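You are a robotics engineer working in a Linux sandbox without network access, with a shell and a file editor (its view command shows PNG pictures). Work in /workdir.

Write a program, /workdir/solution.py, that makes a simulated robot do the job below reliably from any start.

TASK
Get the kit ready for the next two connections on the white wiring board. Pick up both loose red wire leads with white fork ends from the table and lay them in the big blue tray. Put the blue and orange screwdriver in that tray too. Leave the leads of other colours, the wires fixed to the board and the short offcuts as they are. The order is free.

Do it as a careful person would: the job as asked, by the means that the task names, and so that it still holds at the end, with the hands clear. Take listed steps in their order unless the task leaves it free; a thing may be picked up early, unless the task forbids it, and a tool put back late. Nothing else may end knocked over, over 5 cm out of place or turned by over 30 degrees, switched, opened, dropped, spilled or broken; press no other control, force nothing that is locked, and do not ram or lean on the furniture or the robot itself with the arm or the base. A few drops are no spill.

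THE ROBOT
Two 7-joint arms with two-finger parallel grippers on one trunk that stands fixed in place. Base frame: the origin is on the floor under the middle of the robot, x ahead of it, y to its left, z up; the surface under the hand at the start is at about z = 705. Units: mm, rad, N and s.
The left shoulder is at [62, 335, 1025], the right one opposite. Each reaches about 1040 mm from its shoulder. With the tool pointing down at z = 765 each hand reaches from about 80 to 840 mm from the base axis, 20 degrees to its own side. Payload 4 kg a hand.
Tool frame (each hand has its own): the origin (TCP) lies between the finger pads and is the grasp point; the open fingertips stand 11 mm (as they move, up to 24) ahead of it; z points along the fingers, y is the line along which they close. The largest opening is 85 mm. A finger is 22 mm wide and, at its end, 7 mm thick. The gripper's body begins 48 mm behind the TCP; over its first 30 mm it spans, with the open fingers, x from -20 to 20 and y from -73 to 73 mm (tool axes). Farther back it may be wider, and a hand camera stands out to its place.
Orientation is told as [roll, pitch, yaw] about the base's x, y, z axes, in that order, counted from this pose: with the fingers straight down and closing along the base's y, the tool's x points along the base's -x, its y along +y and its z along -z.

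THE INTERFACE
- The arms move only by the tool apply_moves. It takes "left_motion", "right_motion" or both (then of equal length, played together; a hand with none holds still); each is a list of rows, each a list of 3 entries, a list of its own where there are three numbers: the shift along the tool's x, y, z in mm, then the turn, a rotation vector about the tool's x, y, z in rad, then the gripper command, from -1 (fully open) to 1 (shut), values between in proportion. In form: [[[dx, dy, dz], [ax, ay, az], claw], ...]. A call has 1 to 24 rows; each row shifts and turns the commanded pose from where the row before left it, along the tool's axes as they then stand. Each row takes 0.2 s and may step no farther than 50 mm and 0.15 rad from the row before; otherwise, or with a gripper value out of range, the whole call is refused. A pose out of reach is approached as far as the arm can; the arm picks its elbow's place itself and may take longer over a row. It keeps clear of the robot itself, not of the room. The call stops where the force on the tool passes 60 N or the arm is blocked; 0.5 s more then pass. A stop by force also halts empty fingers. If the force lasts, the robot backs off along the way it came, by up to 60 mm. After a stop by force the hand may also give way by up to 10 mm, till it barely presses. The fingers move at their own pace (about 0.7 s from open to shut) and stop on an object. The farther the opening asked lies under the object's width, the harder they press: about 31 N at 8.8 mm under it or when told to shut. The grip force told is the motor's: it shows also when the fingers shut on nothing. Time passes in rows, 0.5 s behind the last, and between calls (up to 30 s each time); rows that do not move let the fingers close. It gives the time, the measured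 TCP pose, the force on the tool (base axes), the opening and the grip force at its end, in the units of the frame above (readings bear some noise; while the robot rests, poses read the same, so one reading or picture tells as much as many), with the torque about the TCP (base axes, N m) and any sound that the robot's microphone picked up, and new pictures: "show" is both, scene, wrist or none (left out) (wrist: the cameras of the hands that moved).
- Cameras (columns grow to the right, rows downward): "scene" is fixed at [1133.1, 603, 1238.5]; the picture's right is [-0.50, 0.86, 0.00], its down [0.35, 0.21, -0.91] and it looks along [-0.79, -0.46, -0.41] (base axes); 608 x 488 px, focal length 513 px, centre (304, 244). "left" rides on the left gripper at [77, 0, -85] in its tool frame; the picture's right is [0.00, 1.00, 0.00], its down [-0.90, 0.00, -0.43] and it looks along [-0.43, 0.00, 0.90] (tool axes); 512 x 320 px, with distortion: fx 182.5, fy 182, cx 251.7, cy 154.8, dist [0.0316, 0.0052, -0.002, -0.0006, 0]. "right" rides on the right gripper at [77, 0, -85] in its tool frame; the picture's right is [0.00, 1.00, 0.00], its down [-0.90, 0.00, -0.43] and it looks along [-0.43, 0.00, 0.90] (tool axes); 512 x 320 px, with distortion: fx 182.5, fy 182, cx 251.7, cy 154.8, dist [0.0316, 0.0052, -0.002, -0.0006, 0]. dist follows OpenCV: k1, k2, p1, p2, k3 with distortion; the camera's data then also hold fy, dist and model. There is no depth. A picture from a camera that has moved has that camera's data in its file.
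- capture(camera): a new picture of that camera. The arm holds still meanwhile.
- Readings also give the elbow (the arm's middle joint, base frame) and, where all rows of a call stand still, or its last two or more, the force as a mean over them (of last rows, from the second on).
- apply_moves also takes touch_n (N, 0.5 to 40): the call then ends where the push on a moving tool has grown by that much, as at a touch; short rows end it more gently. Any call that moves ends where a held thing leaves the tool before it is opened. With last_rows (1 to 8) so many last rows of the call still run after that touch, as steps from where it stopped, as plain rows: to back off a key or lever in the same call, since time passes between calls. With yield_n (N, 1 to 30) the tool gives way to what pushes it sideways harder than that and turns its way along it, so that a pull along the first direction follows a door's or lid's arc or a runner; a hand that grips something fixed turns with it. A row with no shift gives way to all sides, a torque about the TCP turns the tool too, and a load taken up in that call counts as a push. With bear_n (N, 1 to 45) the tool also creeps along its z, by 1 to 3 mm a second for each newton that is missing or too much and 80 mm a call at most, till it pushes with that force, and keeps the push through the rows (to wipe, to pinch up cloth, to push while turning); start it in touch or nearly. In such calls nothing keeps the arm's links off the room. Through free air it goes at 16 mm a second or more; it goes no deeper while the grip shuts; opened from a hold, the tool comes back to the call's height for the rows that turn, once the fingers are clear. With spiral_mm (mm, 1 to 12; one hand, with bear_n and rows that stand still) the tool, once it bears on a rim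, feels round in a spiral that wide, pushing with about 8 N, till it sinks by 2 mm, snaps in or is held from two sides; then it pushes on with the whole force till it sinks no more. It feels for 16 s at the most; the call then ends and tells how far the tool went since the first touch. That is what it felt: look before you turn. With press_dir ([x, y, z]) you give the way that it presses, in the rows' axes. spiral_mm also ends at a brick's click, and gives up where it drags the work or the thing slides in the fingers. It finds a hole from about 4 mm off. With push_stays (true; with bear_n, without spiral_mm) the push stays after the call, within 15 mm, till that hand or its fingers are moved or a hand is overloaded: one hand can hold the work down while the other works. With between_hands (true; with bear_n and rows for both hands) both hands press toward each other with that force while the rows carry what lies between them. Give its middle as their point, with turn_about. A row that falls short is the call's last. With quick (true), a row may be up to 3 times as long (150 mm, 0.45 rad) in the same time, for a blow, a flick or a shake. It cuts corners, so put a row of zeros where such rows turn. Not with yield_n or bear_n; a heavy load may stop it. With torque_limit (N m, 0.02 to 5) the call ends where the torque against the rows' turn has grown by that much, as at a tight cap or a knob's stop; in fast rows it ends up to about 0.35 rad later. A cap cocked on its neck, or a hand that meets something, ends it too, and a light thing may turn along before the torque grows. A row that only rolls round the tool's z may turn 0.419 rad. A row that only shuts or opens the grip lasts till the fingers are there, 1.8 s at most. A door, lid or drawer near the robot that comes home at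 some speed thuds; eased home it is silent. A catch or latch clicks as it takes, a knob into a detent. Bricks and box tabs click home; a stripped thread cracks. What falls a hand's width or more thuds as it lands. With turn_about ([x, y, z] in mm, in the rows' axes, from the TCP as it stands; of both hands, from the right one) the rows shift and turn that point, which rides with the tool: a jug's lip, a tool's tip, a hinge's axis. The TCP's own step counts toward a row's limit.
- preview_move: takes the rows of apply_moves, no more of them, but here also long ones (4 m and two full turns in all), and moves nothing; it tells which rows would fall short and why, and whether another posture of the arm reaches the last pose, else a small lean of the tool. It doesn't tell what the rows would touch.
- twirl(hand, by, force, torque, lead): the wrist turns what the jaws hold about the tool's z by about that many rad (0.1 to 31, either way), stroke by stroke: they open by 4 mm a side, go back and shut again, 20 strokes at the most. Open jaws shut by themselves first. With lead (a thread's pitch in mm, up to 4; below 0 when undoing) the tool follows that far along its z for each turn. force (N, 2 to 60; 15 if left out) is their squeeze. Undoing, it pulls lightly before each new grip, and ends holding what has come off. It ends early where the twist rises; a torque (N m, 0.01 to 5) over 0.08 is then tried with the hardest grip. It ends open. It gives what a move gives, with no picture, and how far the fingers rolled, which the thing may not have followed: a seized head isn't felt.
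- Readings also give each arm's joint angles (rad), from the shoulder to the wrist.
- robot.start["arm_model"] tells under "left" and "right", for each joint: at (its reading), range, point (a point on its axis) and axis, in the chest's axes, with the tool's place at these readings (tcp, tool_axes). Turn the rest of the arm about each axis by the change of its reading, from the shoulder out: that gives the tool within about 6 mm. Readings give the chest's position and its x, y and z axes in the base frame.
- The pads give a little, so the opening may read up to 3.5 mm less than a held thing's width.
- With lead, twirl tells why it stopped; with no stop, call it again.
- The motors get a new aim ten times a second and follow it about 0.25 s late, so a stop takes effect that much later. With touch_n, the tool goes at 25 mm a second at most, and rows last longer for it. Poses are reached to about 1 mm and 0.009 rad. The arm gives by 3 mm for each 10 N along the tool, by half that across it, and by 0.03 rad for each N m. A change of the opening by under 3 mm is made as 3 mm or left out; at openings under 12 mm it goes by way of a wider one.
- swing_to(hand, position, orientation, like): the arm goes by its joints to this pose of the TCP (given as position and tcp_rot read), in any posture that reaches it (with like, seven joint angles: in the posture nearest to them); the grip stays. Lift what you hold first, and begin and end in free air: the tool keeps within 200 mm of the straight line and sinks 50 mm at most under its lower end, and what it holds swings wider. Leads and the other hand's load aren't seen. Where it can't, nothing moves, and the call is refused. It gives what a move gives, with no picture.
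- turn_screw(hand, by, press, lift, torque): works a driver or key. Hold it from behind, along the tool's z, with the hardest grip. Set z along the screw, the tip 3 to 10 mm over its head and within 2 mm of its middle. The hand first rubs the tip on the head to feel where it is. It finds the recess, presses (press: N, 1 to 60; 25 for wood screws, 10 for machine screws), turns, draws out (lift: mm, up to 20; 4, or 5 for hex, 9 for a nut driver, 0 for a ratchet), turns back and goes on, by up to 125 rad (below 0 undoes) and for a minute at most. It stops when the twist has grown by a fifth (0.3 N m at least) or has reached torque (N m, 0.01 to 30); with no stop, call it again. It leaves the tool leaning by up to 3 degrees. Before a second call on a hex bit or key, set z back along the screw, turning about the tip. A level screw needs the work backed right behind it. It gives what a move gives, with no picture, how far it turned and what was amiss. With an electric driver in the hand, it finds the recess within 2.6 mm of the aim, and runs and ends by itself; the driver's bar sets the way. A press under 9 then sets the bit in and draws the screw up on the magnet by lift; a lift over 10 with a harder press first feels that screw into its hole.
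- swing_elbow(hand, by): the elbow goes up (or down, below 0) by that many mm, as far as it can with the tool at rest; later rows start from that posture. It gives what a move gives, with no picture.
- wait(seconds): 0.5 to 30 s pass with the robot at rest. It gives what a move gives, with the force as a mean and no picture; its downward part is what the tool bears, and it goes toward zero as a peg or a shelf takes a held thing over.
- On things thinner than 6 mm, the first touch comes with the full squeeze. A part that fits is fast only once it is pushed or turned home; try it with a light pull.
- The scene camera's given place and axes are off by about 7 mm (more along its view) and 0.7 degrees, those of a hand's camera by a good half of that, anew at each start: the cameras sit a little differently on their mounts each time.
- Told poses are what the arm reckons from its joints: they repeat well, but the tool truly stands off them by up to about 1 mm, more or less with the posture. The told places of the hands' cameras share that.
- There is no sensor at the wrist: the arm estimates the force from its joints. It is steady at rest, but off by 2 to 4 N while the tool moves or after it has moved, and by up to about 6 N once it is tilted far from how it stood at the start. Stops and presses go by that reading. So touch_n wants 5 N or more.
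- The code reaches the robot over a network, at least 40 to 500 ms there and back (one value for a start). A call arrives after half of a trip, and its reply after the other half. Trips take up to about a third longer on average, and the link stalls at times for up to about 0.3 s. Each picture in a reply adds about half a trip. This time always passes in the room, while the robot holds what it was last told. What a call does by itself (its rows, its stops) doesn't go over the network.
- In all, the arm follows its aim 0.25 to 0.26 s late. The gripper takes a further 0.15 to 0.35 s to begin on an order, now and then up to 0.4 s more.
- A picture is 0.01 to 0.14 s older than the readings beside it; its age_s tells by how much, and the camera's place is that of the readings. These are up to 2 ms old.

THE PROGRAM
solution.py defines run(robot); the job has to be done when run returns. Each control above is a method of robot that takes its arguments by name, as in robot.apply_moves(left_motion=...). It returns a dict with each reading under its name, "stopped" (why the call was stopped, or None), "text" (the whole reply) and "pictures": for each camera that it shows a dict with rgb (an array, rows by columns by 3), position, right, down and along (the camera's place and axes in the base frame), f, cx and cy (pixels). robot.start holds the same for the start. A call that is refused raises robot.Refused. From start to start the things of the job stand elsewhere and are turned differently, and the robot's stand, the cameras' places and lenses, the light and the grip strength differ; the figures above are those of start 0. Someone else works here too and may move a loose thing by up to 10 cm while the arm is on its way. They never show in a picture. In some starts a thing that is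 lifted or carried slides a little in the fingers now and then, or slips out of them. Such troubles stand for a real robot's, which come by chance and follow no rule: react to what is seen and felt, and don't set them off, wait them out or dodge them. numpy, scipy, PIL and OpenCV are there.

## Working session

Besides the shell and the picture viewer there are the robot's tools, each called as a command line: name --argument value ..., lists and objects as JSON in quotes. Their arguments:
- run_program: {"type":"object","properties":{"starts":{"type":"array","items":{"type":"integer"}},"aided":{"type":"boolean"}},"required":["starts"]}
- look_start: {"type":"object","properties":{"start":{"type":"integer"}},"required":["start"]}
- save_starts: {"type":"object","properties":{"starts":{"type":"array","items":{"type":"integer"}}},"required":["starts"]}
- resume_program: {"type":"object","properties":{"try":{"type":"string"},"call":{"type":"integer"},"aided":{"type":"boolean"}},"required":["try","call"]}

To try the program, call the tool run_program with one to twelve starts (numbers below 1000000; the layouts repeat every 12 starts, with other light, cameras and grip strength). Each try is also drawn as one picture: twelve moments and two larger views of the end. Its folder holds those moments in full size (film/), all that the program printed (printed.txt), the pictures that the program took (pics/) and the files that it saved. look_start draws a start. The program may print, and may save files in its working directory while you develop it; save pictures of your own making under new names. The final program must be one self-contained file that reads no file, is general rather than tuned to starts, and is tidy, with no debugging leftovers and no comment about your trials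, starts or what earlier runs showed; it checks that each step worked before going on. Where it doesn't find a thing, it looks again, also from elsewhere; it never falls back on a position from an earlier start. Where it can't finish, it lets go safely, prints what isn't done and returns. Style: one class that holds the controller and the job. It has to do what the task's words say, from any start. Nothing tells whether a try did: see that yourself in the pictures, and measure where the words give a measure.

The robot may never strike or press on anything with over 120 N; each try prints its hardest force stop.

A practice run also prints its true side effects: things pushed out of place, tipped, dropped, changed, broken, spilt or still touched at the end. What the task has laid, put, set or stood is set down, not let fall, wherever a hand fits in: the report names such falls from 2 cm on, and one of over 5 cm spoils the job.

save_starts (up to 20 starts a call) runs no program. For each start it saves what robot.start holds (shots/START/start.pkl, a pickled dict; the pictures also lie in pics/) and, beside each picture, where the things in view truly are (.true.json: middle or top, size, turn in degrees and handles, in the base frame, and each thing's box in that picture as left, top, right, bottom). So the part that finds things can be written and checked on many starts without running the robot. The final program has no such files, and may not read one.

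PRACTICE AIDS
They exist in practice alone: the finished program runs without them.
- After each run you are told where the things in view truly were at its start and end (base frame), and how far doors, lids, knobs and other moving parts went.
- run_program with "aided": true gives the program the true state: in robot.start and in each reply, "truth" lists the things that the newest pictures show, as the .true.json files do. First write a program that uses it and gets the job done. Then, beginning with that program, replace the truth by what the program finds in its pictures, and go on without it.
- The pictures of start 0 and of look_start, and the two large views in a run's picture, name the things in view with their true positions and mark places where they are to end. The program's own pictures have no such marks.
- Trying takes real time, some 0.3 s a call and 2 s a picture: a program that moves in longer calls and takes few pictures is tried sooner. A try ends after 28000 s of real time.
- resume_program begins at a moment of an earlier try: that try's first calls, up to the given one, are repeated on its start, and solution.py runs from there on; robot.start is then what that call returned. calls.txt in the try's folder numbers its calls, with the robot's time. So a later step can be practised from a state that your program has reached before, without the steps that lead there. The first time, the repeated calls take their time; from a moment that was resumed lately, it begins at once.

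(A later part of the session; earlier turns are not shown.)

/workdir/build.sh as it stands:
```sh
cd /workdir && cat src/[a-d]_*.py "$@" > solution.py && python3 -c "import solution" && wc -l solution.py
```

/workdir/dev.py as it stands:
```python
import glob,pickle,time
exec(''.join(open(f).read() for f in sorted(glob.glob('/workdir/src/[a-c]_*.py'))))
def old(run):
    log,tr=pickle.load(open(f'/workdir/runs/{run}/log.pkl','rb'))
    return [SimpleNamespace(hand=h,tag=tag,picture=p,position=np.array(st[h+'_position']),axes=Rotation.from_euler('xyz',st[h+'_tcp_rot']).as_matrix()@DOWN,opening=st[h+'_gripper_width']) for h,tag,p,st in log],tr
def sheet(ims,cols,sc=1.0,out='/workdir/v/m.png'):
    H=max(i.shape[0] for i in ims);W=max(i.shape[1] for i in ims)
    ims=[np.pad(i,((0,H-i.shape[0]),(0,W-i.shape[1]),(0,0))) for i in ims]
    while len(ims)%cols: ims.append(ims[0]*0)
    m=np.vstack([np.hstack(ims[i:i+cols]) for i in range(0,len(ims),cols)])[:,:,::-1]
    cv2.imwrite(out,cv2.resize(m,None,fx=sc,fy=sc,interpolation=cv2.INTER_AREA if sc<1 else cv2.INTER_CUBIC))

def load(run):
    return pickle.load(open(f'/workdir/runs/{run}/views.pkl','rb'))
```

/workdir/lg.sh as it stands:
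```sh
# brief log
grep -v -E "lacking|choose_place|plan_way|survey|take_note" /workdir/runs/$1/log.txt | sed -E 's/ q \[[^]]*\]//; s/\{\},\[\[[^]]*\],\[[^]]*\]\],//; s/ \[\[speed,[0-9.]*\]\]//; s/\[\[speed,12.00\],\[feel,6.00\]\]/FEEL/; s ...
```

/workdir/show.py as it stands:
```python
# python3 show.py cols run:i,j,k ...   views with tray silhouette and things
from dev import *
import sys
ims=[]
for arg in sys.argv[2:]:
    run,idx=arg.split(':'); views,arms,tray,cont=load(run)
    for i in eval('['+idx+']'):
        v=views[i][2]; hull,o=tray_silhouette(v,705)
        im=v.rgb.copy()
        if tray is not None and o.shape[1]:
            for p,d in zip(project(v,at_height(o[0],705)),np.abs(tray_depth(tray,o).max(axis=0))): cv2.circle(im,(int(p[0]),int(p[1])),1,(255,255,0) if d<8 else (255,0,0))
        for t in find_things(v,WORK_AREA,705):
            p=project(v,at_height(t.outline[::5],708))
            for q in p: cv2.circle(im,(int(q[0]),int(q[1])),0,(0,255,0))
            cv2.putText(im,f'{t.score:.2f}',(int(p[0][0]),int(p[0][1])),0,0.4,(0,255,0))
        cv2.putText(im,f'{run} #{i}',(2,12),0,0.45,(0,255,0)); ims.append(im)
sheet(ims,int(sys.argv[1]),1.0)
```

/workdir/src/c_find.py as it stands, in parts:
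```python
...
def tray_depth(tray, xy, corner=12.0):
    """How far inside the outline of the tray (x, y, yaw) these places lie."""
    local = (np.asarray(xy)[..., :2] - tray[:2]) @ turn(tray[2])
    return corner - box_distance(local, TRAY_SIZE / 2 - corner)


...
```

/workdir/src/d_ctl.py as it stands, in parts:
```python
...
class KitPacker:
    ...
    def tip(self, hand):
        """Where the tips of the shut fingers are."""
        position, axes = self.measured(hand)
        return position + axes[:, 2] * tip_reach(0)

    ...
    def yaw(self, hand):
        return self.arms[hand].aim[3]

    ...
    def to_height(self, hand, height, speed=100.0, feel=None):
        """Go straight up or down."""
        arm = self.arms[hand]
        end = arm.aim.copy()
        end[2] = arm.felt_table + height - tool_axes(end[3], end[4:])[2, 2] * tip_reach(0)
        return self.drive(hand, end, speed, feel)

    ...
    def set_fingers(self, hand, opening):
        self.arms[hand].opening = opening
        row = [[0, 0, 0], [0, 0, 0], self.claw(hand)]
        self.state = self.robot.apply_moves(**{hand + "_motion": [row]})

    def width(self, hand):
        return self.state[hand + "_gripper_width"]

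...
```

```bash
cd /workdir && ls shots/4 shots/4/pics; python3 - <<'E'
import json,glob
d=json.load(open(glob.glob('/workdir/shots/4/**/*scene*true.json',recursive=True)[0]))
d=d if isinstance(d,list) else d.get('things',d)
print(len(d)); print([t for t in d if 'blue wire' in str(t)][:2])
E
cat > hook.py <<'E'


def hook(k):
    drive=k.drive; f=open('wires.txt','w'); last={}
    def d(hand,*a,**kw):
        r=drive(hand,*a,**kw)
        if hand=='left' and k.state['time_s']>85:
            T=k.robot.capture(camera='scene')['truth']
            print(k.state['time_s'],np.round(k.tip(hand)).tolist(),T,file=f,flush=True)
        return r
    k.drive=d
E
bash build.sh dbg.py hook.py
```

```text
shots/4:
pics
start.pkl

shots/4/pics:
000_left.json
000_left.png
000_left.true.json
000_right.json
000_right.png
000_right.true.json
000_scene.json
000_scene.png
000_scene.true.json
16
[{'name': 'blue wire length', 'centre': [802.0, -221.0, 767.0], 'moves': 'turns', 'axis': [-0.99, -0.17, 0.0], 'pivot': [801.0, -241.0, 769.0], 'now': -0.0, 'shut_open': [0.0, 110.0]}]
1168 solution.py
```

run_program --starts '[641200]' --aided true

```text
start 641200: the program ran to its end; ended at 179 s after 113 calls; force stops 0; side effects: none; picture: runs/016_start641200/film.png
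truly, at the start (base frame, mm): fork lead middle [705.0, 82.0, 709.0], turned -155.0 degrees; lead tray middle [547.0, -121.0, 720.0], turned -77.0 degrees; fork lead middle [395.0, 409.0, 708.0], turned 120.0 degrees; cross-head screwdriver middle [368.0, -437.0, 719.0], turned -86.0 degrees; plug-in relay middle [785.0, -183.0, 767.0], turned 90.0 degrees; long clear terminal cover middle [767.0, -305.0, 750.0], turned 90.0 degrees; blue wire length middle [803.0, -221.0, 767.0], turned to -0.0 degrees (shut 0.0, open 110.0); board wire middle [806.0, -259.0, 766.0], turned 90.0 degrees; board wire middle [783.0, -131.0, 770.0], turned 90.0 degrees; black wire length middle [805.0, -216.0, 761.0], turned to -0.0 degrees (shut 0.0, open 110.0); yellow wire length middle [801.0, -162.0, 771.0], turned to -0.0 degrees (shut 0.0, open 110.0); fourth rear relay base middle [785.0, -239.0, 738.0], slid to -0.0 (shut 0.0, open 0.0); fifth rear relay base middle [785.0, -209.0, 738.0], slid to -0.0 (shut 0.0, open 0.0); short clear terminal cover middle [771.0, -127.0, 750.0], turned 90.0 degrees; board wire middle [805.0, -178.0, 759.0], turned 90.0 degrees; sixth rear relay base middle [785.0, -183.0, 739.0], slid to 0.0 (shut 0.0, open 0.0)
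truly, at the end (base frame, mm): fork lead middle [551.0, -63.0, 710.0], turned -163.0 degrees; lead tray middle [547.0, -121.0, 720.0], turned -77.0 degrees; fork lead middle [617.0, -176.0, 710.0], turned 48.0 degrees; cross-head screwdriver middle [511.0, -147.0, 722.0], turned -76.0 degrees; nine volt battery middle [656.0, 657.0, 715.0], turned 94.0 degrees; spares tray middle [685.0, 600.0, 717.0], turned 90.0 degrees; nine volt battery middle [721.0, 452.0, 773.0], turned 90.0 degrees; tester relay base middle [685.0, 402.0, 760.0], slid to 0.0 (shut 0.0, open 0.0); left brass pad middle [651.0, 360.0, 749.0], slid to 0.0 (shut 0.0, open 0.0); scrap tray middle [675.0, 745.0, 719.0], turned 90.0 degrees; relay tester middle [685.0, 390.0, 726.0], turned 90.0 degrees; test button middle [691.0, 357.0, 752.0], slid to -0.0 (shut 0.0, open 3.0); right brass pad middle [651.0, 316.0, 749.0], slid to 0.0 (shut 0.0, open 0.0)
truly, parts that move: blue wire length turns from 0 (shut) to 110 (open) degrees: -0 at the start, -0 to 1.2 on the way, 1.2 at the end; black wire length turns from 0 (shut) to 110 (open) degrees: -0 at the start, -0 to 0.4 on the way, -0 at the end; yellow wire length turns from 0 (shut) to 110 (open) degrees: -0 at the start, -0 to -0 on the way, 0 at the end; fourth rear relay base slides from 0 (shut) to 0 (open) mm: -0 at the start, -0 to -0 on the way, -0 at the end; fifth rear relay base slides from 0 (shut) to 0 (open) mm: -0 at the start, -0 to -0 on the way, -0 at the end; sixth rear relay base slides from 0 (shut) to 0 (open) mm: 0 at the start, 0 to 0 on the way, 0 at the end; red wire length turns from 0 (shut) to 110 (open) degrees: -0 at the start, -0 to -0 on the way, -0 at the end; red wire length turns from 0 (shut) to 110 (open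) degrees: 0 at the start, 0 to 0 on the way, 0 at the end
Both red leads and the screwdriver lie in the tray.
```

```bash
cd /workdir && bash build.sh dbg.py; python3 - <<'E'
import re
for l in open('runs/016_start641200/wires.txt'):
    m=re.match(r'(\S+) (\[.*?\]) (.*)',l); T=eval(m[3])
    print(m[1],m[2],[(t['name'][:5],t['centre'],t['now']) for t in T if 'wire length' in t['name'] and t['name'][:2]=='bl'])
E
```

```text
1157 solution.py
86.3 [499.0, 280.0, 875.0] []
92.9 [673.0, 47.0, 800.0] [('black', [754.0, 72.0, 707.0], 0.4), ('black', [781.0, 49.0, 709.0], 0.0), ('black', [782.0, 55.0, 707.0], 0.2), ('blue ', [743.0, 135.0, 707.0], 0.8), ('blue ', [767.0, 110.0, 707.0], 0.3), ('black', [816.0, 55.0, 709.0], 0.0)]
99.7 [695.0, 108.0, 802.0] [('blue ', [743.0, 135.0, 707.0], 0.8), ('black', [754.0, 72.0, 707.0], 0.4), ('blue ', [767.0, 110.0, 707.0], 0.3), ('black', [781.0, 49.0, 709.0], 0.0), ('black', [782.0, 55.0, 707.0], 0.2), ('black', [824.0, 84.0, 711.0], -0.0), ('black', [816.0, 55.0, 709.0], 0.0)]
103.0 [695.0, 108.0, 749.0] [('blue ', [743.0, 135.0, 707.0], 0.8), ('black', [754.0, 72.0, 707.0], 0.4), ('blue ', [767.0, 110.0, 707.0], 0.3), ('black', [782.0, 55.0, 707.0], 0.2), ('black', [781.0, 49.0, 709.0], 0.0), ('black', [824.0, 84.0, 711.0], -0.0), ('black', [816.0, 55.0, 709.0], 0.0)]
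104.4 [694.0, 108.0, 749.0] [('blue ', [743.0, 135.0, 707.0], 0.8), ('black', [754.0, 72.0, 707.0], 0.4), ('blue ', [767.0, 110.0, 707.0], 0.3), ('black', [782.0, 55.0, 707.0], 0.2), ('black', [781.0, 49.0, 709.0], 0.0), ('black', [824.0, 84.0, 711.0], -0.0), ('black', [816.0, 55.0, 709.0], 0.0)]
109.5 [694.0, 108.0, 706.0] [('blue ', [743.0, 135.0, 707.0], 0.8), ('black', [754.0, 72.0, 707.0], 0.4), ('blue ', [767.0, 110.0, 707.0], 0.3), ('black', [782.0, 55.0, 707.0], 0.2), ('black', [781.0, 49.0, 709.0], 0.0), ('black', [824.0, 84.0, 711.0], -0.0), ('black', [816.0, 55.0, 709.0], 0.0)]
112.9 [694.0, 108.0, 751.0] [('blue ', [743.0, 135.0, 707.0], 1.2), ('black', [754.0, 72.0, 707.0], 0.4), ('blue ', [767.0, 110.0, 707.0], 0.3), ('black', [782.0, 55.0, 707.0], 0.2), ('black', [781.0, 49.0, 709.0], 0.0), ('black', [824.0, 84.0, 711.0], -0.0), ('black', [816.0, 55.0, 709.0], 0.0)]
116.0 [544.0, -35.0, 750.0] [('black', [754.0, 72.0, 707.0], 0.4), ('black', [781.0, 49.0, 709.0], 0.0), ('black', [782.0, 55.0, 707.0], 0.2), ('blue ', [743.0, 135.0, 707.0], 1.2)]
117.5 [545.0, -35.0, 740.0] [('black', [754.0, 72.0, 707.0], 0.4), ('black', [781.0, 49.0, 709.0], 0.0)]
121.7 [545.0, -35.0, 707.0] [('black', [754.0, 72.0, 707.0], 0.4), ('black', [781.0, 49.0, 709.0], 0.0), ('black', [782.0, 55.0, 707.0], 0.2)]
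123.1 [544.0, -35.0, 709.0] [('black', [754.0, 72.0, 707.0], 0.4), ('black', [781.0, 49.0, 709.0], 0.0), ('black', [782.0, 55.0, 707.0], 0.2)]
126.4 [545.0, -35.0, 749.0] [('black', [754.0, 72.0, 707.0], 0.4), ('black', [781.0, 49.0, 709.0], 0.0)]
128.0 [544.0, -35.0, 811.0] [('black', [754.0, 72.0, 707.0], 0.4)]
132.3 [493.0, -118.0, 843.0] []
136.7 [343.0, 447.0, 798.0] []
140.4 [371.0, 410.0, 800.0] []
143.6 [371.0, 410.0, 747.0] []
145.0 [372.0, 410.0, 747.0] []
149.7 [373.0, 410.0, 705.0] []
152.9 [373.0, 410.0, 750.0] []
159.1 [613.0, -155.0, 751.0] []
160.6 [612.0, -155.0, 740.0] []
164.8 [612.0, -154.0, 708.0] []
166.0 [613.0, -154.0, 709.0] []
169.1 [612.0, -155.0, 749.0] []
170.8 [613.0, -154.0, 810.0] []
173.5 [494.0, -117.0, 844.0] []
178.5 [400.0, 581.0, 975.0] []
```

```bash
cd /workdir && cat > hook_drop.py <<'E'


def hook(k):
    rng=np.random.default_rng(int(abs(k.state['pictures']['scene']['position'][0])*10)+SEED)
    move=k.move; n=[0]
    def m(hand,xy,height,yaw=None,tilt=0.0,speed=220.0):
        if k.arms[hand].opening==0 and speed==160.0 and height<60 and tray_depth(k.tray,k.tip(hand))<-60:
            n[0]+=1
            if n[0]<=3:
                d=rng.choice([-45,-20,-8,0,8,20])
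                a=k.tip(hand)[:2]; s=np.linspace(0,1,200); P=a+np.outer(s,xy-a)
                i=np.argmax(tray_depth(k.tray,P)>d)
                move(hand,P[i],height,k.yaw(hand)+s[i]*(yaw-k.yaw(hand)),speed=speed)
                k.set_fingers(hand,k.width(hand)+14); k.robot.wait(seconds=1)
                k.to_height(hand,80); k.set_fingers(hand,0.0)
                raise RuntimeError(f'STAGED DROP at depth {d}, t={k.state["time_s"]}')
        return move(hand,xy,height,yaw,tilt,speed)
    k.move=m
SEED=0
E
bash build.sh dbg.py hook_drop.py
```

```text
1176 solution.py
```

run_program --starts '[120,123,124,129]' --aided true

```text
start 120: the program ran to its end; ended at 256 s after 130 calls; force stops 0; side effects: fork lead was let fall 4 cm into its place; picture: runs/017_start120/film.png
truly, at the start (base frame, mm): fork lead middle [649.0, 108.0, 709.0], turned 110.0 degrees; lead tray middle [407.0, -83.0, 720.0], turned 157.0 degrees; fork lead middle [372.0, 556.0, 708.0], turned -129.0 degrees; cross-head screwdriver middle [467.0, -303.0, 719.0], turned -165.0 degrees; right brass pad middle [601.0, 366.0, 749.0], slid to 0.0 (shut 0.0, open 0.0); left brass pad middle [601.0, 410.0, 749.0], slid to 0.0 (shut 0.0, open 0.0); test button middle [641.0, 407.0, 752.0], slid to -0.0 (shut 0.0, open 3.0); tester relay base middle [635.0, 452.0, 760.0], slid to 0.0 (shut 0.0, open 0.0); tester dial middle [601.0, 504.0, 757.0], turned to 0.0 degrees (shut 0.0, open 80.0); relay tester middle [635.0, 440.0, 726.0], turned 90.0 degrees; board wire middle [733.0, -81.0, 770.0], turned 90.0 degrees; plug-in relay middle [735.0, -133.0, 767.0], turned 90.0 degrees; nine volt battery middle [671.0, 502.0, 773.0], turned 90.0 degrees; short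 clear terminal cover middle [721.0, -78.0, 750.0], turned 90.0 degrees; yellow wire length middle [751.0, -113.0, 771.0], turned to -0.0 degrees (shut 0.0, open 110.0); yellow wire length middle [745.0, -54.0, 767.0], turned to 0.0 degrees (shut 0.0, open 110.0)
truly, at the end (base frame, mm): fork lead middle [493.0, -42.0, 710.0], turned 33.0 degrees; lead tray middle [407.0, -83.0, 720.0], turned 157.0 degrees; fork lead middle [334.0, -27.0, 709.0], turned -110.0 degrees; cross-head screwdriver middle [399.0, -125.0, 721.0], turned 157.0 degrees; tester dial middle [601.0, 504.0, 757.0], turned to 0.0 degrees (shut 0.0, open 80.0); plug-in relay middle [596.0, 600.0, 718.0], turned 98.0 degrees; tester relay base middle [635.0, 452.0, 760.0], slid to 0.0 (shut 0.0, open 0.0); nine volt battery middle [671.0, 502.0, 773.0], turned 90.0 degrees; plug-in relay middle [634.0, 602.0, 718.0], turned 99.0 degrees; left brass pad middle [601.0, 410.0, 749.0], slid to 0.0 (shut 0.0, open 0.0); nine volt battery middle [606.0, 707.0, 715.0], turned 94.0 degrees; battery holder middle [671.0, 502.0, 753.0], slid to 0.0 (shut 0.0, open 0.0); spares tray middle [635.0, 650.0, 717.0], turned 90.0 degrees; relay tester middle [635.0, 440.0, 726.0], turned 90.0 degrees; test button middle [641.0, 407.0, 752.0], slid to -0.0 (shut 0.0, open 3.0); right brass pad middle [601.0, 366.0, 749.0], slid to 0.0 (shut 0.0, open 0.0)
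truly, parts that move: right brass pad slides from 0 (shut) to 0 (open) mm: 0 at the start, 0 to 0 on the way, 0 at the end; left brass pad slides from 0 (shut) to 0 (open) mm: 0 at the start, 0 to 0 on the way, 0 at the end; test button slides from 0 (shut) to 3 (open) mm: -0 at the start, -0 to -0 on the way, -0 at the end; tester relay base slides from 0 (shut) to 0 (open) mm: 0 at the start, 0 to 0 on the way, 0 at the end; tester dial turns from 0 (shut) to 80 (open) degrees: 0 at the start, 0 to 0 on the way, 0 at the end; yellow wire length turns from 0 (shut) to 110 (open) degrees: -0 at the start, -0 to -0 on the way, -0 at the end; yellow wire length turns from 0 (shut) to 110 (open) degrees: 0 at the start, 0 to 0 on the way, 0 at the end; red wire length turns from 0 (shut) to 110 (open) degrees: 0 at the start, 0 to 0 on the way, 0 at the end
Looking for the screwdriver again: STAGED DROP at depth -45, t=58.1
Looking for the lead again: STAGED DROP at depth 20, t=153.1
Looking for the lead again: STAGED DROP at depth -45, t=207.1
Both red leads and the screwdriver lie in the tray.

start 123: the program ran to its end; ended at 423 s after 234 calls; force stops 0; side effects: fork lead was let fall 3 cm into its place; picture: runs/017_start123/film.png
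truly, at the start (base frame, mm): fork lead middle [689.0, 243.0, 709.0], turned 93.0 degrees; lead tray middle [495.0, 0.0, 720.0], turned -86.0 degrees; cross-head screwdriver middle [490.0, -312.0, 719.0], turned -50.0 degrees; plug-in relay middle [735.0, -271.0, 767.0], turned 90.0 degrees; long clear terminal cover middle [717.0, -206.0, 750.0], turned 90.0 degrees; right brass pad middle [601.0, 416.0, 749.0], slid to 0.0 (shut 0.0, open 0.0); plug-in relay middle [735.0, -318.0, 767.0], turned 90.0 degrees; third rear relay base middle [735.0, -271.0, 739.0], slid to -0.0 (shut 0.0, open 0.0); board wire middle [759.0, -215.0, 757.0], turned 90.0 degrees; board wire middle [756.0, -160.0, 766.0], turned 90.0 degrees; second rear relay base middle [735.0, -295.0, 739.0], slid to -0.0 (shut 0.0, open 0.0); left brass pad middle [601.0, 460.0, 749.0], slid to 0.0 (shut 0.0, open 0.0); board wire middle [767.0, -208.0, 760.0], turned 90.0 degrees; first rear relay base middle [735.0, -318.0, 739.0], slid to -0.0 (shut 0.0, open 0.0); test button middle [641.0, 457.0, 752.0], slid to -0.0 (shut 0.0, open 3.0); blue wire length middle [752.0, -121.0, 767.0], turned to -0.0 degrees (shut 0.0, open 110.0)
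truly, at the end (base frame, mm): fork lead middle [551.0, 144.0, 733.0], turned 100.0 degrees; lead tray middle [493.0, -1.0, 720.0], turned -86.0 degrees; cross-head screwdriver middle [452.0, -10.0, 722.0], turned 94.0 degrees; tester dial middle [601.0, 554.0, 757.0], turned to 0.0 degrees (shut 0.0, open 80.0); left brass pad middle [601.0, 460.0, 749.0], slid to 0.0 (shut 0.0, open 0.0); tester relay base middle [635.0, 502.0, 760.0], slid to 0.0 (shut 0.0, open 0.0); nine volt battery middle [671.0, 552.0, 773.0], turned 90.0 degrees; right brass pad middle [601.0, 416.0, 749.0], slid to 0.0 (shut 0.0, open 0.0); test button middle [641.0, 457.0, 752.0], slid to -0.0 (shut 0.0, open 3.0); relay tester middle [635.0, 490.0, 726.0], turned 90.0 degrees; spares tray middle [635.0, 700.0, 717.0], turned 90.0 degrees; scrap tray middle [625.0, 845.0, 719.0], turned 90.0 degrees
truly, parts that move: right brass pad slides from 0 (shut) to 0 (open) mm: 0 at the start, 0 to 0 on the way, 0 at the end; third rear relay base slides from 0 (shut) to 0 (open) mm: -0 at the start, -0 to -0 on the way, -0 at the end; second rear relay base slides from 0 (shut) to 0 (open) mm: -0 at the start, -0 to -0 on the way, -0 at the end; left brass pad slides from 0 (shut) to 0 (open) mm: 0 at the start, 0 to 0 on the way, 0 at the end; first rear relay base slides from 0 (shut) to 0 (open) mm: -0 at the start, -0 to -0 on the way, -0 at the end; test button slides from 0 (shut) to 3 (open) mm: -0 at the start, -0 to -0 on the way, -0 at the end; blue wire length turns from 0 (shut) to 110 (open) degrees: -0 at the start, -0 to 1 on the way, 1 at the end; tester dial turns from 0 (shut) to 80 (open) degrees: 0 at the start, 0 to 0 on the way, 0 at the end
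Looking for the screwdriver again: STAGED DROP at depth -45, t=61.0
Looking for the lead again: STAGED DROP at depth -8, t=156.8
Looking for the lead again: the lead is no longer where it was
Looking for the lead again: the lead is no longer where it was
Looking for the lead again: STAGED DROP at depth -8, t=214.4
Looking for the lead again: the fingers did not shut on the lead
Looking for the lead again: the fingers did not shut on the lead
Looking for the lead again: the lead is no longer where it was
Looking for the lead again: the fingers did not shut on the lead
Looking for the lead again: the fingers did not shut on the lead
Looking for the lead again: the lead is no longer where it was
Not done. Missing from the tray: 2 lead

start 124: the program ran to its end; ended at 291 s after 168 calls; force stops 0; side effects: none; picture: runs/017_start124/film.png
truly, at the start (base frame, mm): fork lead middle [705.0, 82.0, 709.0], turned -155.0 degrees; lead tray middle [547.0, -121.0, 720.0], turned -77.0 degrees; fork lead middle [395.0, 409.0, 708.0], turned 120.0 degrees; cross-head screwdriver middle [368.0, -437.0, 719.0], turned -86.0 degrees; right brass pad middle [651.0, 316.0, 749.0], slid to 0.0 (shut 0.0, open 0.0); long clear terminal cover middle [767.0, -306.0, 750.0], turned 90.0 degrees; plug-in relay middle [785.0, -183.0, 767.0], turned 90.0 degrees; blue wire length middle [802.0, -221.0, 767.0], turned to -0.0 degrees (shut 0.0, open 110.0); left brass pad middle [651.0, 360.0, 749.0], slid to 0.0 (shut 0.0, open 0.0); board wire middle [783.0, -131.0, 770.0], turned 90.0 degrees; board wire middle [806.0, -260.0, 766.0], turned 90.0 degrees; fourth rear relay base middle [785.0, -240.0, 738.0], slid to -0.0 (shut 0.0, open 0.0); plug-in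 relay middle [785.0, -371.0, 767.0], turned 90.0 degrees; fifth rear relay base middle [785.0, -210.0, 738.0], slid to -0.0 (shut 0.0, open 0.0); black wire length middle [805.0, -216.0, 761.0], turned to -0.0 degrees (shut 0.0, open 110.0); yellow wire length middle [801.0, -163.0, 771.0], turned to -0.0 degrees (shut 0.0, open 110.0)
truly, at the end (base frame, mm): fork lead middle [549.0, -104.0, 709.0], turned 163.0 degrees; lead tray middle [548.0, -122.0, 720.0], turned -77.0 degrees; fork lead middle [601.0, -72.0, 711.0], turned 41.0 degrees; cross-head screwdriver middle [511.0, -148.0, 722.0], turned -77.0 degrees; tester dial middle [651.0, 454.0, 757.0], turned to 0.0 degrees (shut 0.0, open 80.0); plug-in relay middle [646.0, 550.0, 718.0], turned 98.0 degrees; nine volt battery middle [656.0, 657.0, 715.0], turned 94.0 degrees; plug-in relay middle [684.0, 552.0, 718.0], turned 99.0 degrees; spares tray middle [685.0, 600.0, 717.0], turned 90.0 degrees; nine volt battery middle [721.0, 452.0, 773.0], turned 90.0 degrees; tester relay base middle [685.0, 402.0, 760.0], slid to 0.0 (shut 0.0, open 0.0); left brass pad middle [651.0, 360.0, 749.0], slid to 0.0 (shut 0.0, open 0.0); scrap tray middle [675.0, 745.0, 719.0], turned 90.0 degrees; battery holder middle [721.0, 452.0, 753.0], slid to 0.0 (shut 0.0, open 0.0); plug-in relay middle [724.0, 548.0, 718.0], turned 99.0 degrees; relay tester middle [685.0, 390.0, 726.0], turned 90.0 degrees
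truly, parts that move: right brass pad slides from 0 (shut) to 0 (open) mm: 0 at the start, 0 to 0 on the way, 0 at the end; blue wire length turns from 0 (shut) to 110 (open) degrees: -0 at the start, -0 to 0.8 on the way, 0.8 at the end; left brass pad slides from 0 (shut) to 0 (open) mm: 0 at the start, 0 to 0 on the way, 0 at the end; fourth rear relay base slides from 0 (shut) to 0 (open) mm: -0 at the start, -0 to -0 on the way, -0 at the end; fifth rear relay base slides from 0 (shut) to 0 (open) mm: -0 at the start, -0 to -0 on the way, -0 at the end; black wire length turns from 0 (shut) to 110 (open) degrees: -0 at the start, -0 to 0.4 on the way, -0 at the end; yellow wire length turns from 0 (shut) to 110 (open) degrees: -0 at the start, -0 to -0 on the way, -0 at the end; red wire length turns from 0 (shut) to 110 (open) degrees: 0 at the start, 0 to 0 on the way, 0 at the end
Looking for the screwdriver again: STAGED DROP at depth -8, t=57.6
Looking for the screwdriver again: the screwdriver is no longer where it was
Looking for the screwdriver again: the screwdriver is no longer where it was
Looking for the lead again: STAGED DROP at depth -8, t=168.5
Looking for the lead again: STAGED DROP at depth -8, t=233.9
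Both red leads and the screwdriver lie in the tray.

start 129: the program ran to its end; ended at 241 s after 121 calls; force stops 0; side effects: fork lead was let fall 3 cm into its place; picture: runs/017_start129/film.png
truly, at the start (base frame, mm): fork lead middle [581.0, 127.0, 709.0], turned -5.0 degrees; lead tray middle [426.0, 70.0, 720.0], turned 104.0 degrees; fork lead middle [414.0, 519.0, 708.0], turned -160.0 degrees; cross-head screwdriver middle [398.0, -198.0, 719.0], turned -69.0 degrees; tester dial middle [651.0, 504.0, 757.0], turned to 0.0 degrees (shut 0.0, open 80.0); left brass pad middle [651.0, 410.0, 749.0], slid to 0.0 (shut 0.0, open 0.0); tester relay base middle [685.0, 452.0, 760.0], slid to 0.0 (shut 0.0, open 0.0); right brass pad middle [651.0, 366.0, 749.0], slid to 0.0 (shut 0.0, open 0.0); nine volt battery middle [721.0, 502.0, 773.0], turned 90.0 degrees; test button middle [691.0, 407.0, 752.0], slid to -0.0 (shut 0.0, open 3.0); relay tester middle [685.0, 440.0, 726.0], turned 90.0 degrees; battery holder middle [721.0, 502.0, 753.0], slid to 0.0 (shut 0.0, open 0.0); red wire length middle [445.0, 468.0, 710.0], turned to 0.0 degrees (shut 0.0, open 110.0); red wire length middle [416.0, 482.0, 708.0], turned to -0.0 degrees (shut 0.0, open 110.0); plug-in relay middle [646.0, 600.0, 718.0], turned 98.0 degrees; red wire length middle [433.0, 545.0, 707.0], turned to 0.0 degrees (shut 0.0, open 110.0)
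truly, at the end (base frame, mm): fork lead middle [499.0, 25.0, 711.0], turned 9.0 degrees; lead tray middle [426.0, 71.0, 720.0], turned 104.0 degrees; fork lead middle [410.0, 151.0, 710.0], turned -146.0 degrees; cross-head screwdriver middle [393.0, 48.0, 722.0], turned -69.0 degrees; tester relay base middle [685.0, 452.0, 760.0], slid to 0.0 (shut 0.0, open 0.0); left brass pad middle [651.0, 410.0, 749.0], slid to 0.0 (shut 0.0, open 0.0); nine volt battery middle [656.0, 707.0, 715.0], turned 94.0 degrees; nine volt battery middle [721.0, 502.0, 773.0], turned 90.0 degrees; spares tray middle [685.0, 650.0, 717.0], turned 90.0 degrees; right brass pad middle [651.0, 366.0, 749.0], slid to 0.0 (shut 0.0, open 0.0); relay tester middle [685.0, 440.0, 726.0], turned 90.0 degrees; test button middle [691.0, 407.0, 752.0], slid to -0.0 (shut 0.0, open 3.0); scrap tray middle [675.0, 795.0, 719.0], turned 90.0 degrees
truly, parts that move: tester dial turns from 0 (shut) to 80 (open) degrees: 0 at the start, 0 to 0 on the way, 0 at the end; left brass pad slides from 0 (shut) to 0 (open) mm: 0 at the start, 0 to 0 on the way, 0 at the end; tester relay base slides from 0 (shut) to 0 (open) mm: 0 at the start, 0 to 0 on the way, 0 at the end; right brass pad slides from 0 (shut) to 0 (open) mm: 0 at the start, 0 to 0 on the way, 0 at the end; test button slides from 0 (shut) to 3 (open) mm: -0 at the start, -0 to -0 on the way, -0 at the end; battery holder slides from 0 (shut) to 0 (open) mm: 0 at the start, 0 to 0 on the way, 0 at the end; red wire length turns from 0 (shut) to 110 (open) degrees: 0 at the start, 0 to 0 on the way, 0 at the end; red wire length turns from 0 (shut) to 110 (open) degrees: -0 at the start, -0.4 to -0 on the way, -0.4 at the end
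Looking for the screwdriver again: STAGED DROP at depth 8, t=55.9
Looking for the lead again: STAGED DROP at depth 8, t=192.2
Both red leads and the screwdriver lie in the tray.
```

```bash
cd /workdir && bash lg.sh 017_start123 156 262 150 | grep -v -E " move | to_height|find_tray|fetch|free_hand"; bash lg.sh 017_start124 57 100 150 | grep -E " look |RAISED"
```

```text
 156.8 set_fingers [left,15.00] tip [437.7, 144.4, 785.6] w 14.8 
 159.4 look_in_tray [left,1] 
 161.3 look [left] #21 -> {} tip [442.9, -19.7, 843.2] w 85.2 
 161.3 find_things [706.37,0.80] -> [{screwdriver [454.94, -46.12] a1.00 wTrue s0.94}] 
 161.3 inspect [left,lead,[437.67, 144.39]] 
 163.8 look [left] #22 -> {} tip [386.8, 125.1, 798.9] w 85.2 
 163.8 find_things [704.37,0.70] -> [{lead [427.3, 148.25] a1.04 wTrue s0.96}] 
 163.8 pick [left,{},{lead [427.3, 148.25] a1.04 wTrue s0.96}] 
 163.8 plan_lead_grip [{lead [427.3, 148.25] a1.04 wTrue s0.96},<(409, 2)>,[],[495.15, 0.02, 1.63],[]] -> {cost=11.47 xy=[456.25, 163.25] line=1.21 op
 169.2 look [left] #23 -> {} tip [456.2, 163.0, 800.0] w 22.0 
 169.2 shift_of [left,{lead [427.3, 148.25] a1.04 wTrue s0.96}] RAISED the lead is no longer where it was
 163.8 pick [left,{},{lead [427.3, 148.25] a1.04 wTrue s0.96}] RAISED the lead is no longer where it was
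 169.2 look_in_tray [left,1] 
 173.4 look [left] #24 -> {} tip [442.8, 12.4, 843.4] w 85.2 
 173.4 find_things [706.37,0.80] -> [{screwdriver [454.32, -45.75] a1.00 wTrue s0.94}] 
 173.4 inspect [left,lead,[456.21, 163.02]] 
 175.9 look [left] #25 -> {} tip [403.8, 176.0, 798.0] w 85.2 
 175.9 find_things [704.37,0.70] -> [{lead [427.26, 148.21] a1.04 wTrue s0.97}] 
 177.7 look [left] #26 -> {} tip [374.7, 160.5, 798.0] w 85.2 
 177.7 find_things [704.37,0.70] -> [{lead [427.45, 148.28] a1.04 wTrue s0.96}] 
 177.7 pick [left,{},{lead [427.45, 148.28] a1.04 wTrue s0.96}] 
 177.7 plan_lead_grip [{lead [427.45, 148.28] a1.04 wTrue s0.96},<(348, 2)>,[],[494.85, 0.43, 1.63],[[456.21, 163.02]]] -> {cost=17.16 xy=[456.35, 163
 182.1 look [left] #27 -> {} tip [457.1, 162.8, 800.2] w 22.0 
 182.1 shift_of [left,{lead [427.45, 148.28] a1.04 wTrue s0.96}] RAISED the lead is no longer where it was
 177.7 pick [left,{},{lead [427.45, 148.28] a1.04 wTrue s0.96}] RAISED the lead is no longer where it was
 182.1 look_in_tray [left,1] 
 186.3 look [left] #28 -> {} tip [442.2, 13.5, 843.6] w 85.2 
 186.3 find_things [706.37,0.80] -> [{screwdriver [454.28, -45.49] a1.00 wTrue s0.93}] 
 186.3 inspect [left,lead,[703.62, 242.43]] 
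 189.7 look [left] #29 -> {} tip [651.7, 255.2, 798.6] w 85.2 
 189.7 find_things [704.37,0.70] -> [{lead [700.98, 243.6] a0.96 wTrue s0.91}] 
 189.7 pick [left,{},{lead [700.98, 243.6] a0.96 wTrue s0.91}] 
 189.7 plan_lead_grip [{lead [700.98, 243.6] a0.96 wTrue s0.91},<(4505, 2)>,<(2121, 2)>,[494.72, 0.22, 1.63],[[456.21, 163.02],[457.13, 162.84]]] -> {
 192.3 look [left] #30 -> {} tip [716.0, 241.7, 799.3] w 15.2 
 192.3 shift_of [left,{lead [700.98, 243.6] a0.96 wTrue s0.91}] -> [-1.0, 0.5] tip [716.0, 241.7, 799.3] w 15.2 
 195.7 look [left] #31 -> {} tip [715.9, 242.7, 746.9] w 15.2 
 195.7 shift_of [left,{lead [700.98, 243.6] a0.96 wTrue s0.91}] -> [-1.5, 0.5] tip [715.9, 242.7, 746.9] w 15.2 
 202.2 set_fingers [left,0.00] tip [714.3, 243.4, 705.5] w 3.6 
 205.5 place [left,{lead}] 
 208.4 set_fingers [left,17.60] tip [585.8, 144.7, 749.6] w 17.9 
 213.1 set_fingers [left,0.00] tip [585.9, 145.0, 785.5] w 0.0 
 205.5 place [left,{lead}] RAISED STAGED DROP at depth -8, t=214.4
 214.4 set_fingers [left,15.00] tip [585.9, 145.0, 785.5] w 14.8 
 217.0 look_in_tray [left,1] 
 219.1 look [left] #32 -> {} tip [442.1, 13.2, 843.5] w 85.2 
 219.1 find_things [706.37,0.80] -> [{screwdriver [454.29, -45.96] a1.00 wTrue s0.94},{lead [574.94, 158.64] a1.05 wTrue s0.96}] 
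 219.1 inspect [left,lead,[585.93, 145.04]] 
 221.8 look [left] #33 -> {} tip [533.4, 158.3, 797.8] w 85.2 
 221.8 find_things [704.37,0.70] -> [{lead [565.11, 145.27] a1.08 wTrue s0.96},{lead [427.23, 149.15] a1.05 wTrue s0.97}] 
 223.6 look [left] #34 -> {} tip [512.6, 157.7, 798.4] w 85.2 
 223.6 find_things [704.37,0.70] -> [{lead [427.74, 148.86] a1.04 wTrue s0.97},{lead [567.7, 145.22] a1.06 wTrue s0.96}] 
 223.6 pick [left,{},{lead [567.7, 145.22] a1.06 wTrue s0.96}] 
 223.6 plan_lead_grip [{lead [567.7, 145.22] a1.06 wTrue s0.96},<(736, 2)>,[],[494.64, 0.18, 1.63],[[456.21, 163.02],[457.13, 162.84]]] -> {cost=38.53
 227.3 look [left] #35 -> {} tip [546.7, 130.5, 800.2] w 22.4 
 227.3 shift_of [left,{lead [567.7, 145.22] a1.06 wTrue s0.96}] -> [0.0, 0.0] tip [546.7, 130.5, 800.2] w 22.4 
 230.7 look [left] #36 -> {} tip [546.6, 130.8, 747.2] w 22.4 
 230.7 shift_of [left,{lead [567.7, 145.22] a1.06 wTrue s0.96}] -> [0.0, 0.0] tip [546.6, 130.8, 747.2] w 22.4 
 234.6 set_fingers [left,0.00] tip [547.2, 130.2, 737.1] w 0.0 
 236.1 set_fingers [left,22.00] tip [547.0, 130.4, 737.3] w 22.0 
 223.6 pick [left,{},{lead [567.7, 145.22] a1.06 wTrue s0.96}] RAISED the fingers did not shut on the lead
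 239.7 look_in_tray [left,1] 
 242.8 look [left] #37 -> {} tip [441.9, 13.0, 843.1] w 85.2 
 242.8 find_things [706.37,0.80] -> [{screwdriver [454.33, -46.13] a1.00 wTrue s0.94},{lead [572.75, 159.1] a1.04 wTrue s0.96}] 
 242.8 inspect [left,lead,[547.0, 130.4]] 
 245.3 look [left] #38 -> {} tip [494.5, 142.9, 798.4] w 85.2 
 245.3 find_things [704.37,0.70] -> [{lead [567.08, 147.79] a1.06 wTrue s0.96},{lead [427.41, 148.97] a1.04 wTrue s0.97}] 
 247.2 look [left] #39 -> {} tip [514.8, 160.6, 797.9] w 85.2 
 247.2 find_things [704.37,0.70] -> [{lead [427.11, 148.73] a1.05 wTrue s0.97},{lead [564.46, 145.59] a1.07 wTrue s0.96}] 
 247.2 pick [left,{},{lead [564.46, 145.59] a1.07 wTrue s0.96}] 
 247.2 plan_lead_grip [{lead [564.46, 145.59] a1.07 wTrue s0.96},<(823, 2)>,[],[494.28, 0.03, 1.63],[[456.21, 163.02],[457.13, 162.84],[547.0, 130.4]]
 250.9 look [left] #40 -> {} tip [543.7, 130.1, 800.5] w 22.0 
 250.9 shift_of [left,{lead [564.46, 145.59] a1.07 wTrue s0.96}] -> [0.0, 0.0] tip [543.7, 130.1, 800.5] w 22.0 
 254.3 look [left] #41 -> {} tip [543.7, 129.7, 746.9] w 22.0 
 254.3 shift_of [left,{lead [564.46, 145.59] a1.07 wTrue s0.96}] -> [0.0, 0.0] tip [543.7, 129.7, 746.9] w 22.0 
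 258.3 set_fingers [left,0.00] tip [544.4, 130.0, 737.0] w 0.0 
 259.6 set_fingers [left,22.00] tip [544.2, 130.0, 737.3] w 22.0 
 247.2 pick [left,{},{lead [564.46, 145.59] a1.07 wTrue s0.96}] RAISED the fingers did not shut on the lead
 63.2 look [right] #8 -> {} tip [492.6, -117.1, 843.6] w 85.3 
 65.2 look [right] #9 -> {} tip [403.8, -186.7, 798.0] w 85.3 
 66.9 look [right] #10 -> {} tip [361.0, -207.1, 798.5] w 85.3 
 71.0 look [right] #11 -> {} tip [414.1, -203.7, 800.3] w 52.0 
 71.0 shift_of [right,{screwdriver [414.66, -211.51] a1.00 wTrue s0.99}] RAISED the screwdriver is no longer where it was
 66.9 pick [right,{},{screwdriver [414.66, -211.51] a1.00 wTrue s0.99}] RAISED the screwdriver is no longer where it was
 73.9 look [right] #12 -> {} tip [500.3, -148.0, 843.8] w 85.3 
 76.1 look [right] #13 -> {} tip [381.8, -246.6, 798.9] w 85.3 
 78.6 look [right] #14 -> {} tip [413.5, -191.6, 800.5] w 52.0 
 78.6 shift_of [right,{screwdriver [415.02, -211.89] a1.00 wTrue s0.98}] RAISED the screwdriver is no longer where it was
 76.1 pick [right,{},{screwdriver [415.02, -211.89] a1.00 wTrue s0.98}] RAISED the screwdriver is no longer where it was
 81.6 look [right] #15 -> {} tip [500.5, -148.3, 843.4] w 85.3 
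 83.7 look [right] #16 -> {} tip [366.3, -219.0, 799.4] w 85.3 
 85.8 look [right] #17 -> {} tip [383.4, -254.8, 798.2] w 85.3 
 88.4 look [right] #18 -> {} tip [415.8, -215.2, 800.3] w 52.0 
 91.5 look [right] #19 -> {} tip [415.3, -215.0, 747.5] w 52.0 
```

```bash
cd /workdir && python3 show.py 3 017_start123:21,22,23,34,35,36 017_start124:10,11,19
```

```text
(no output)
```

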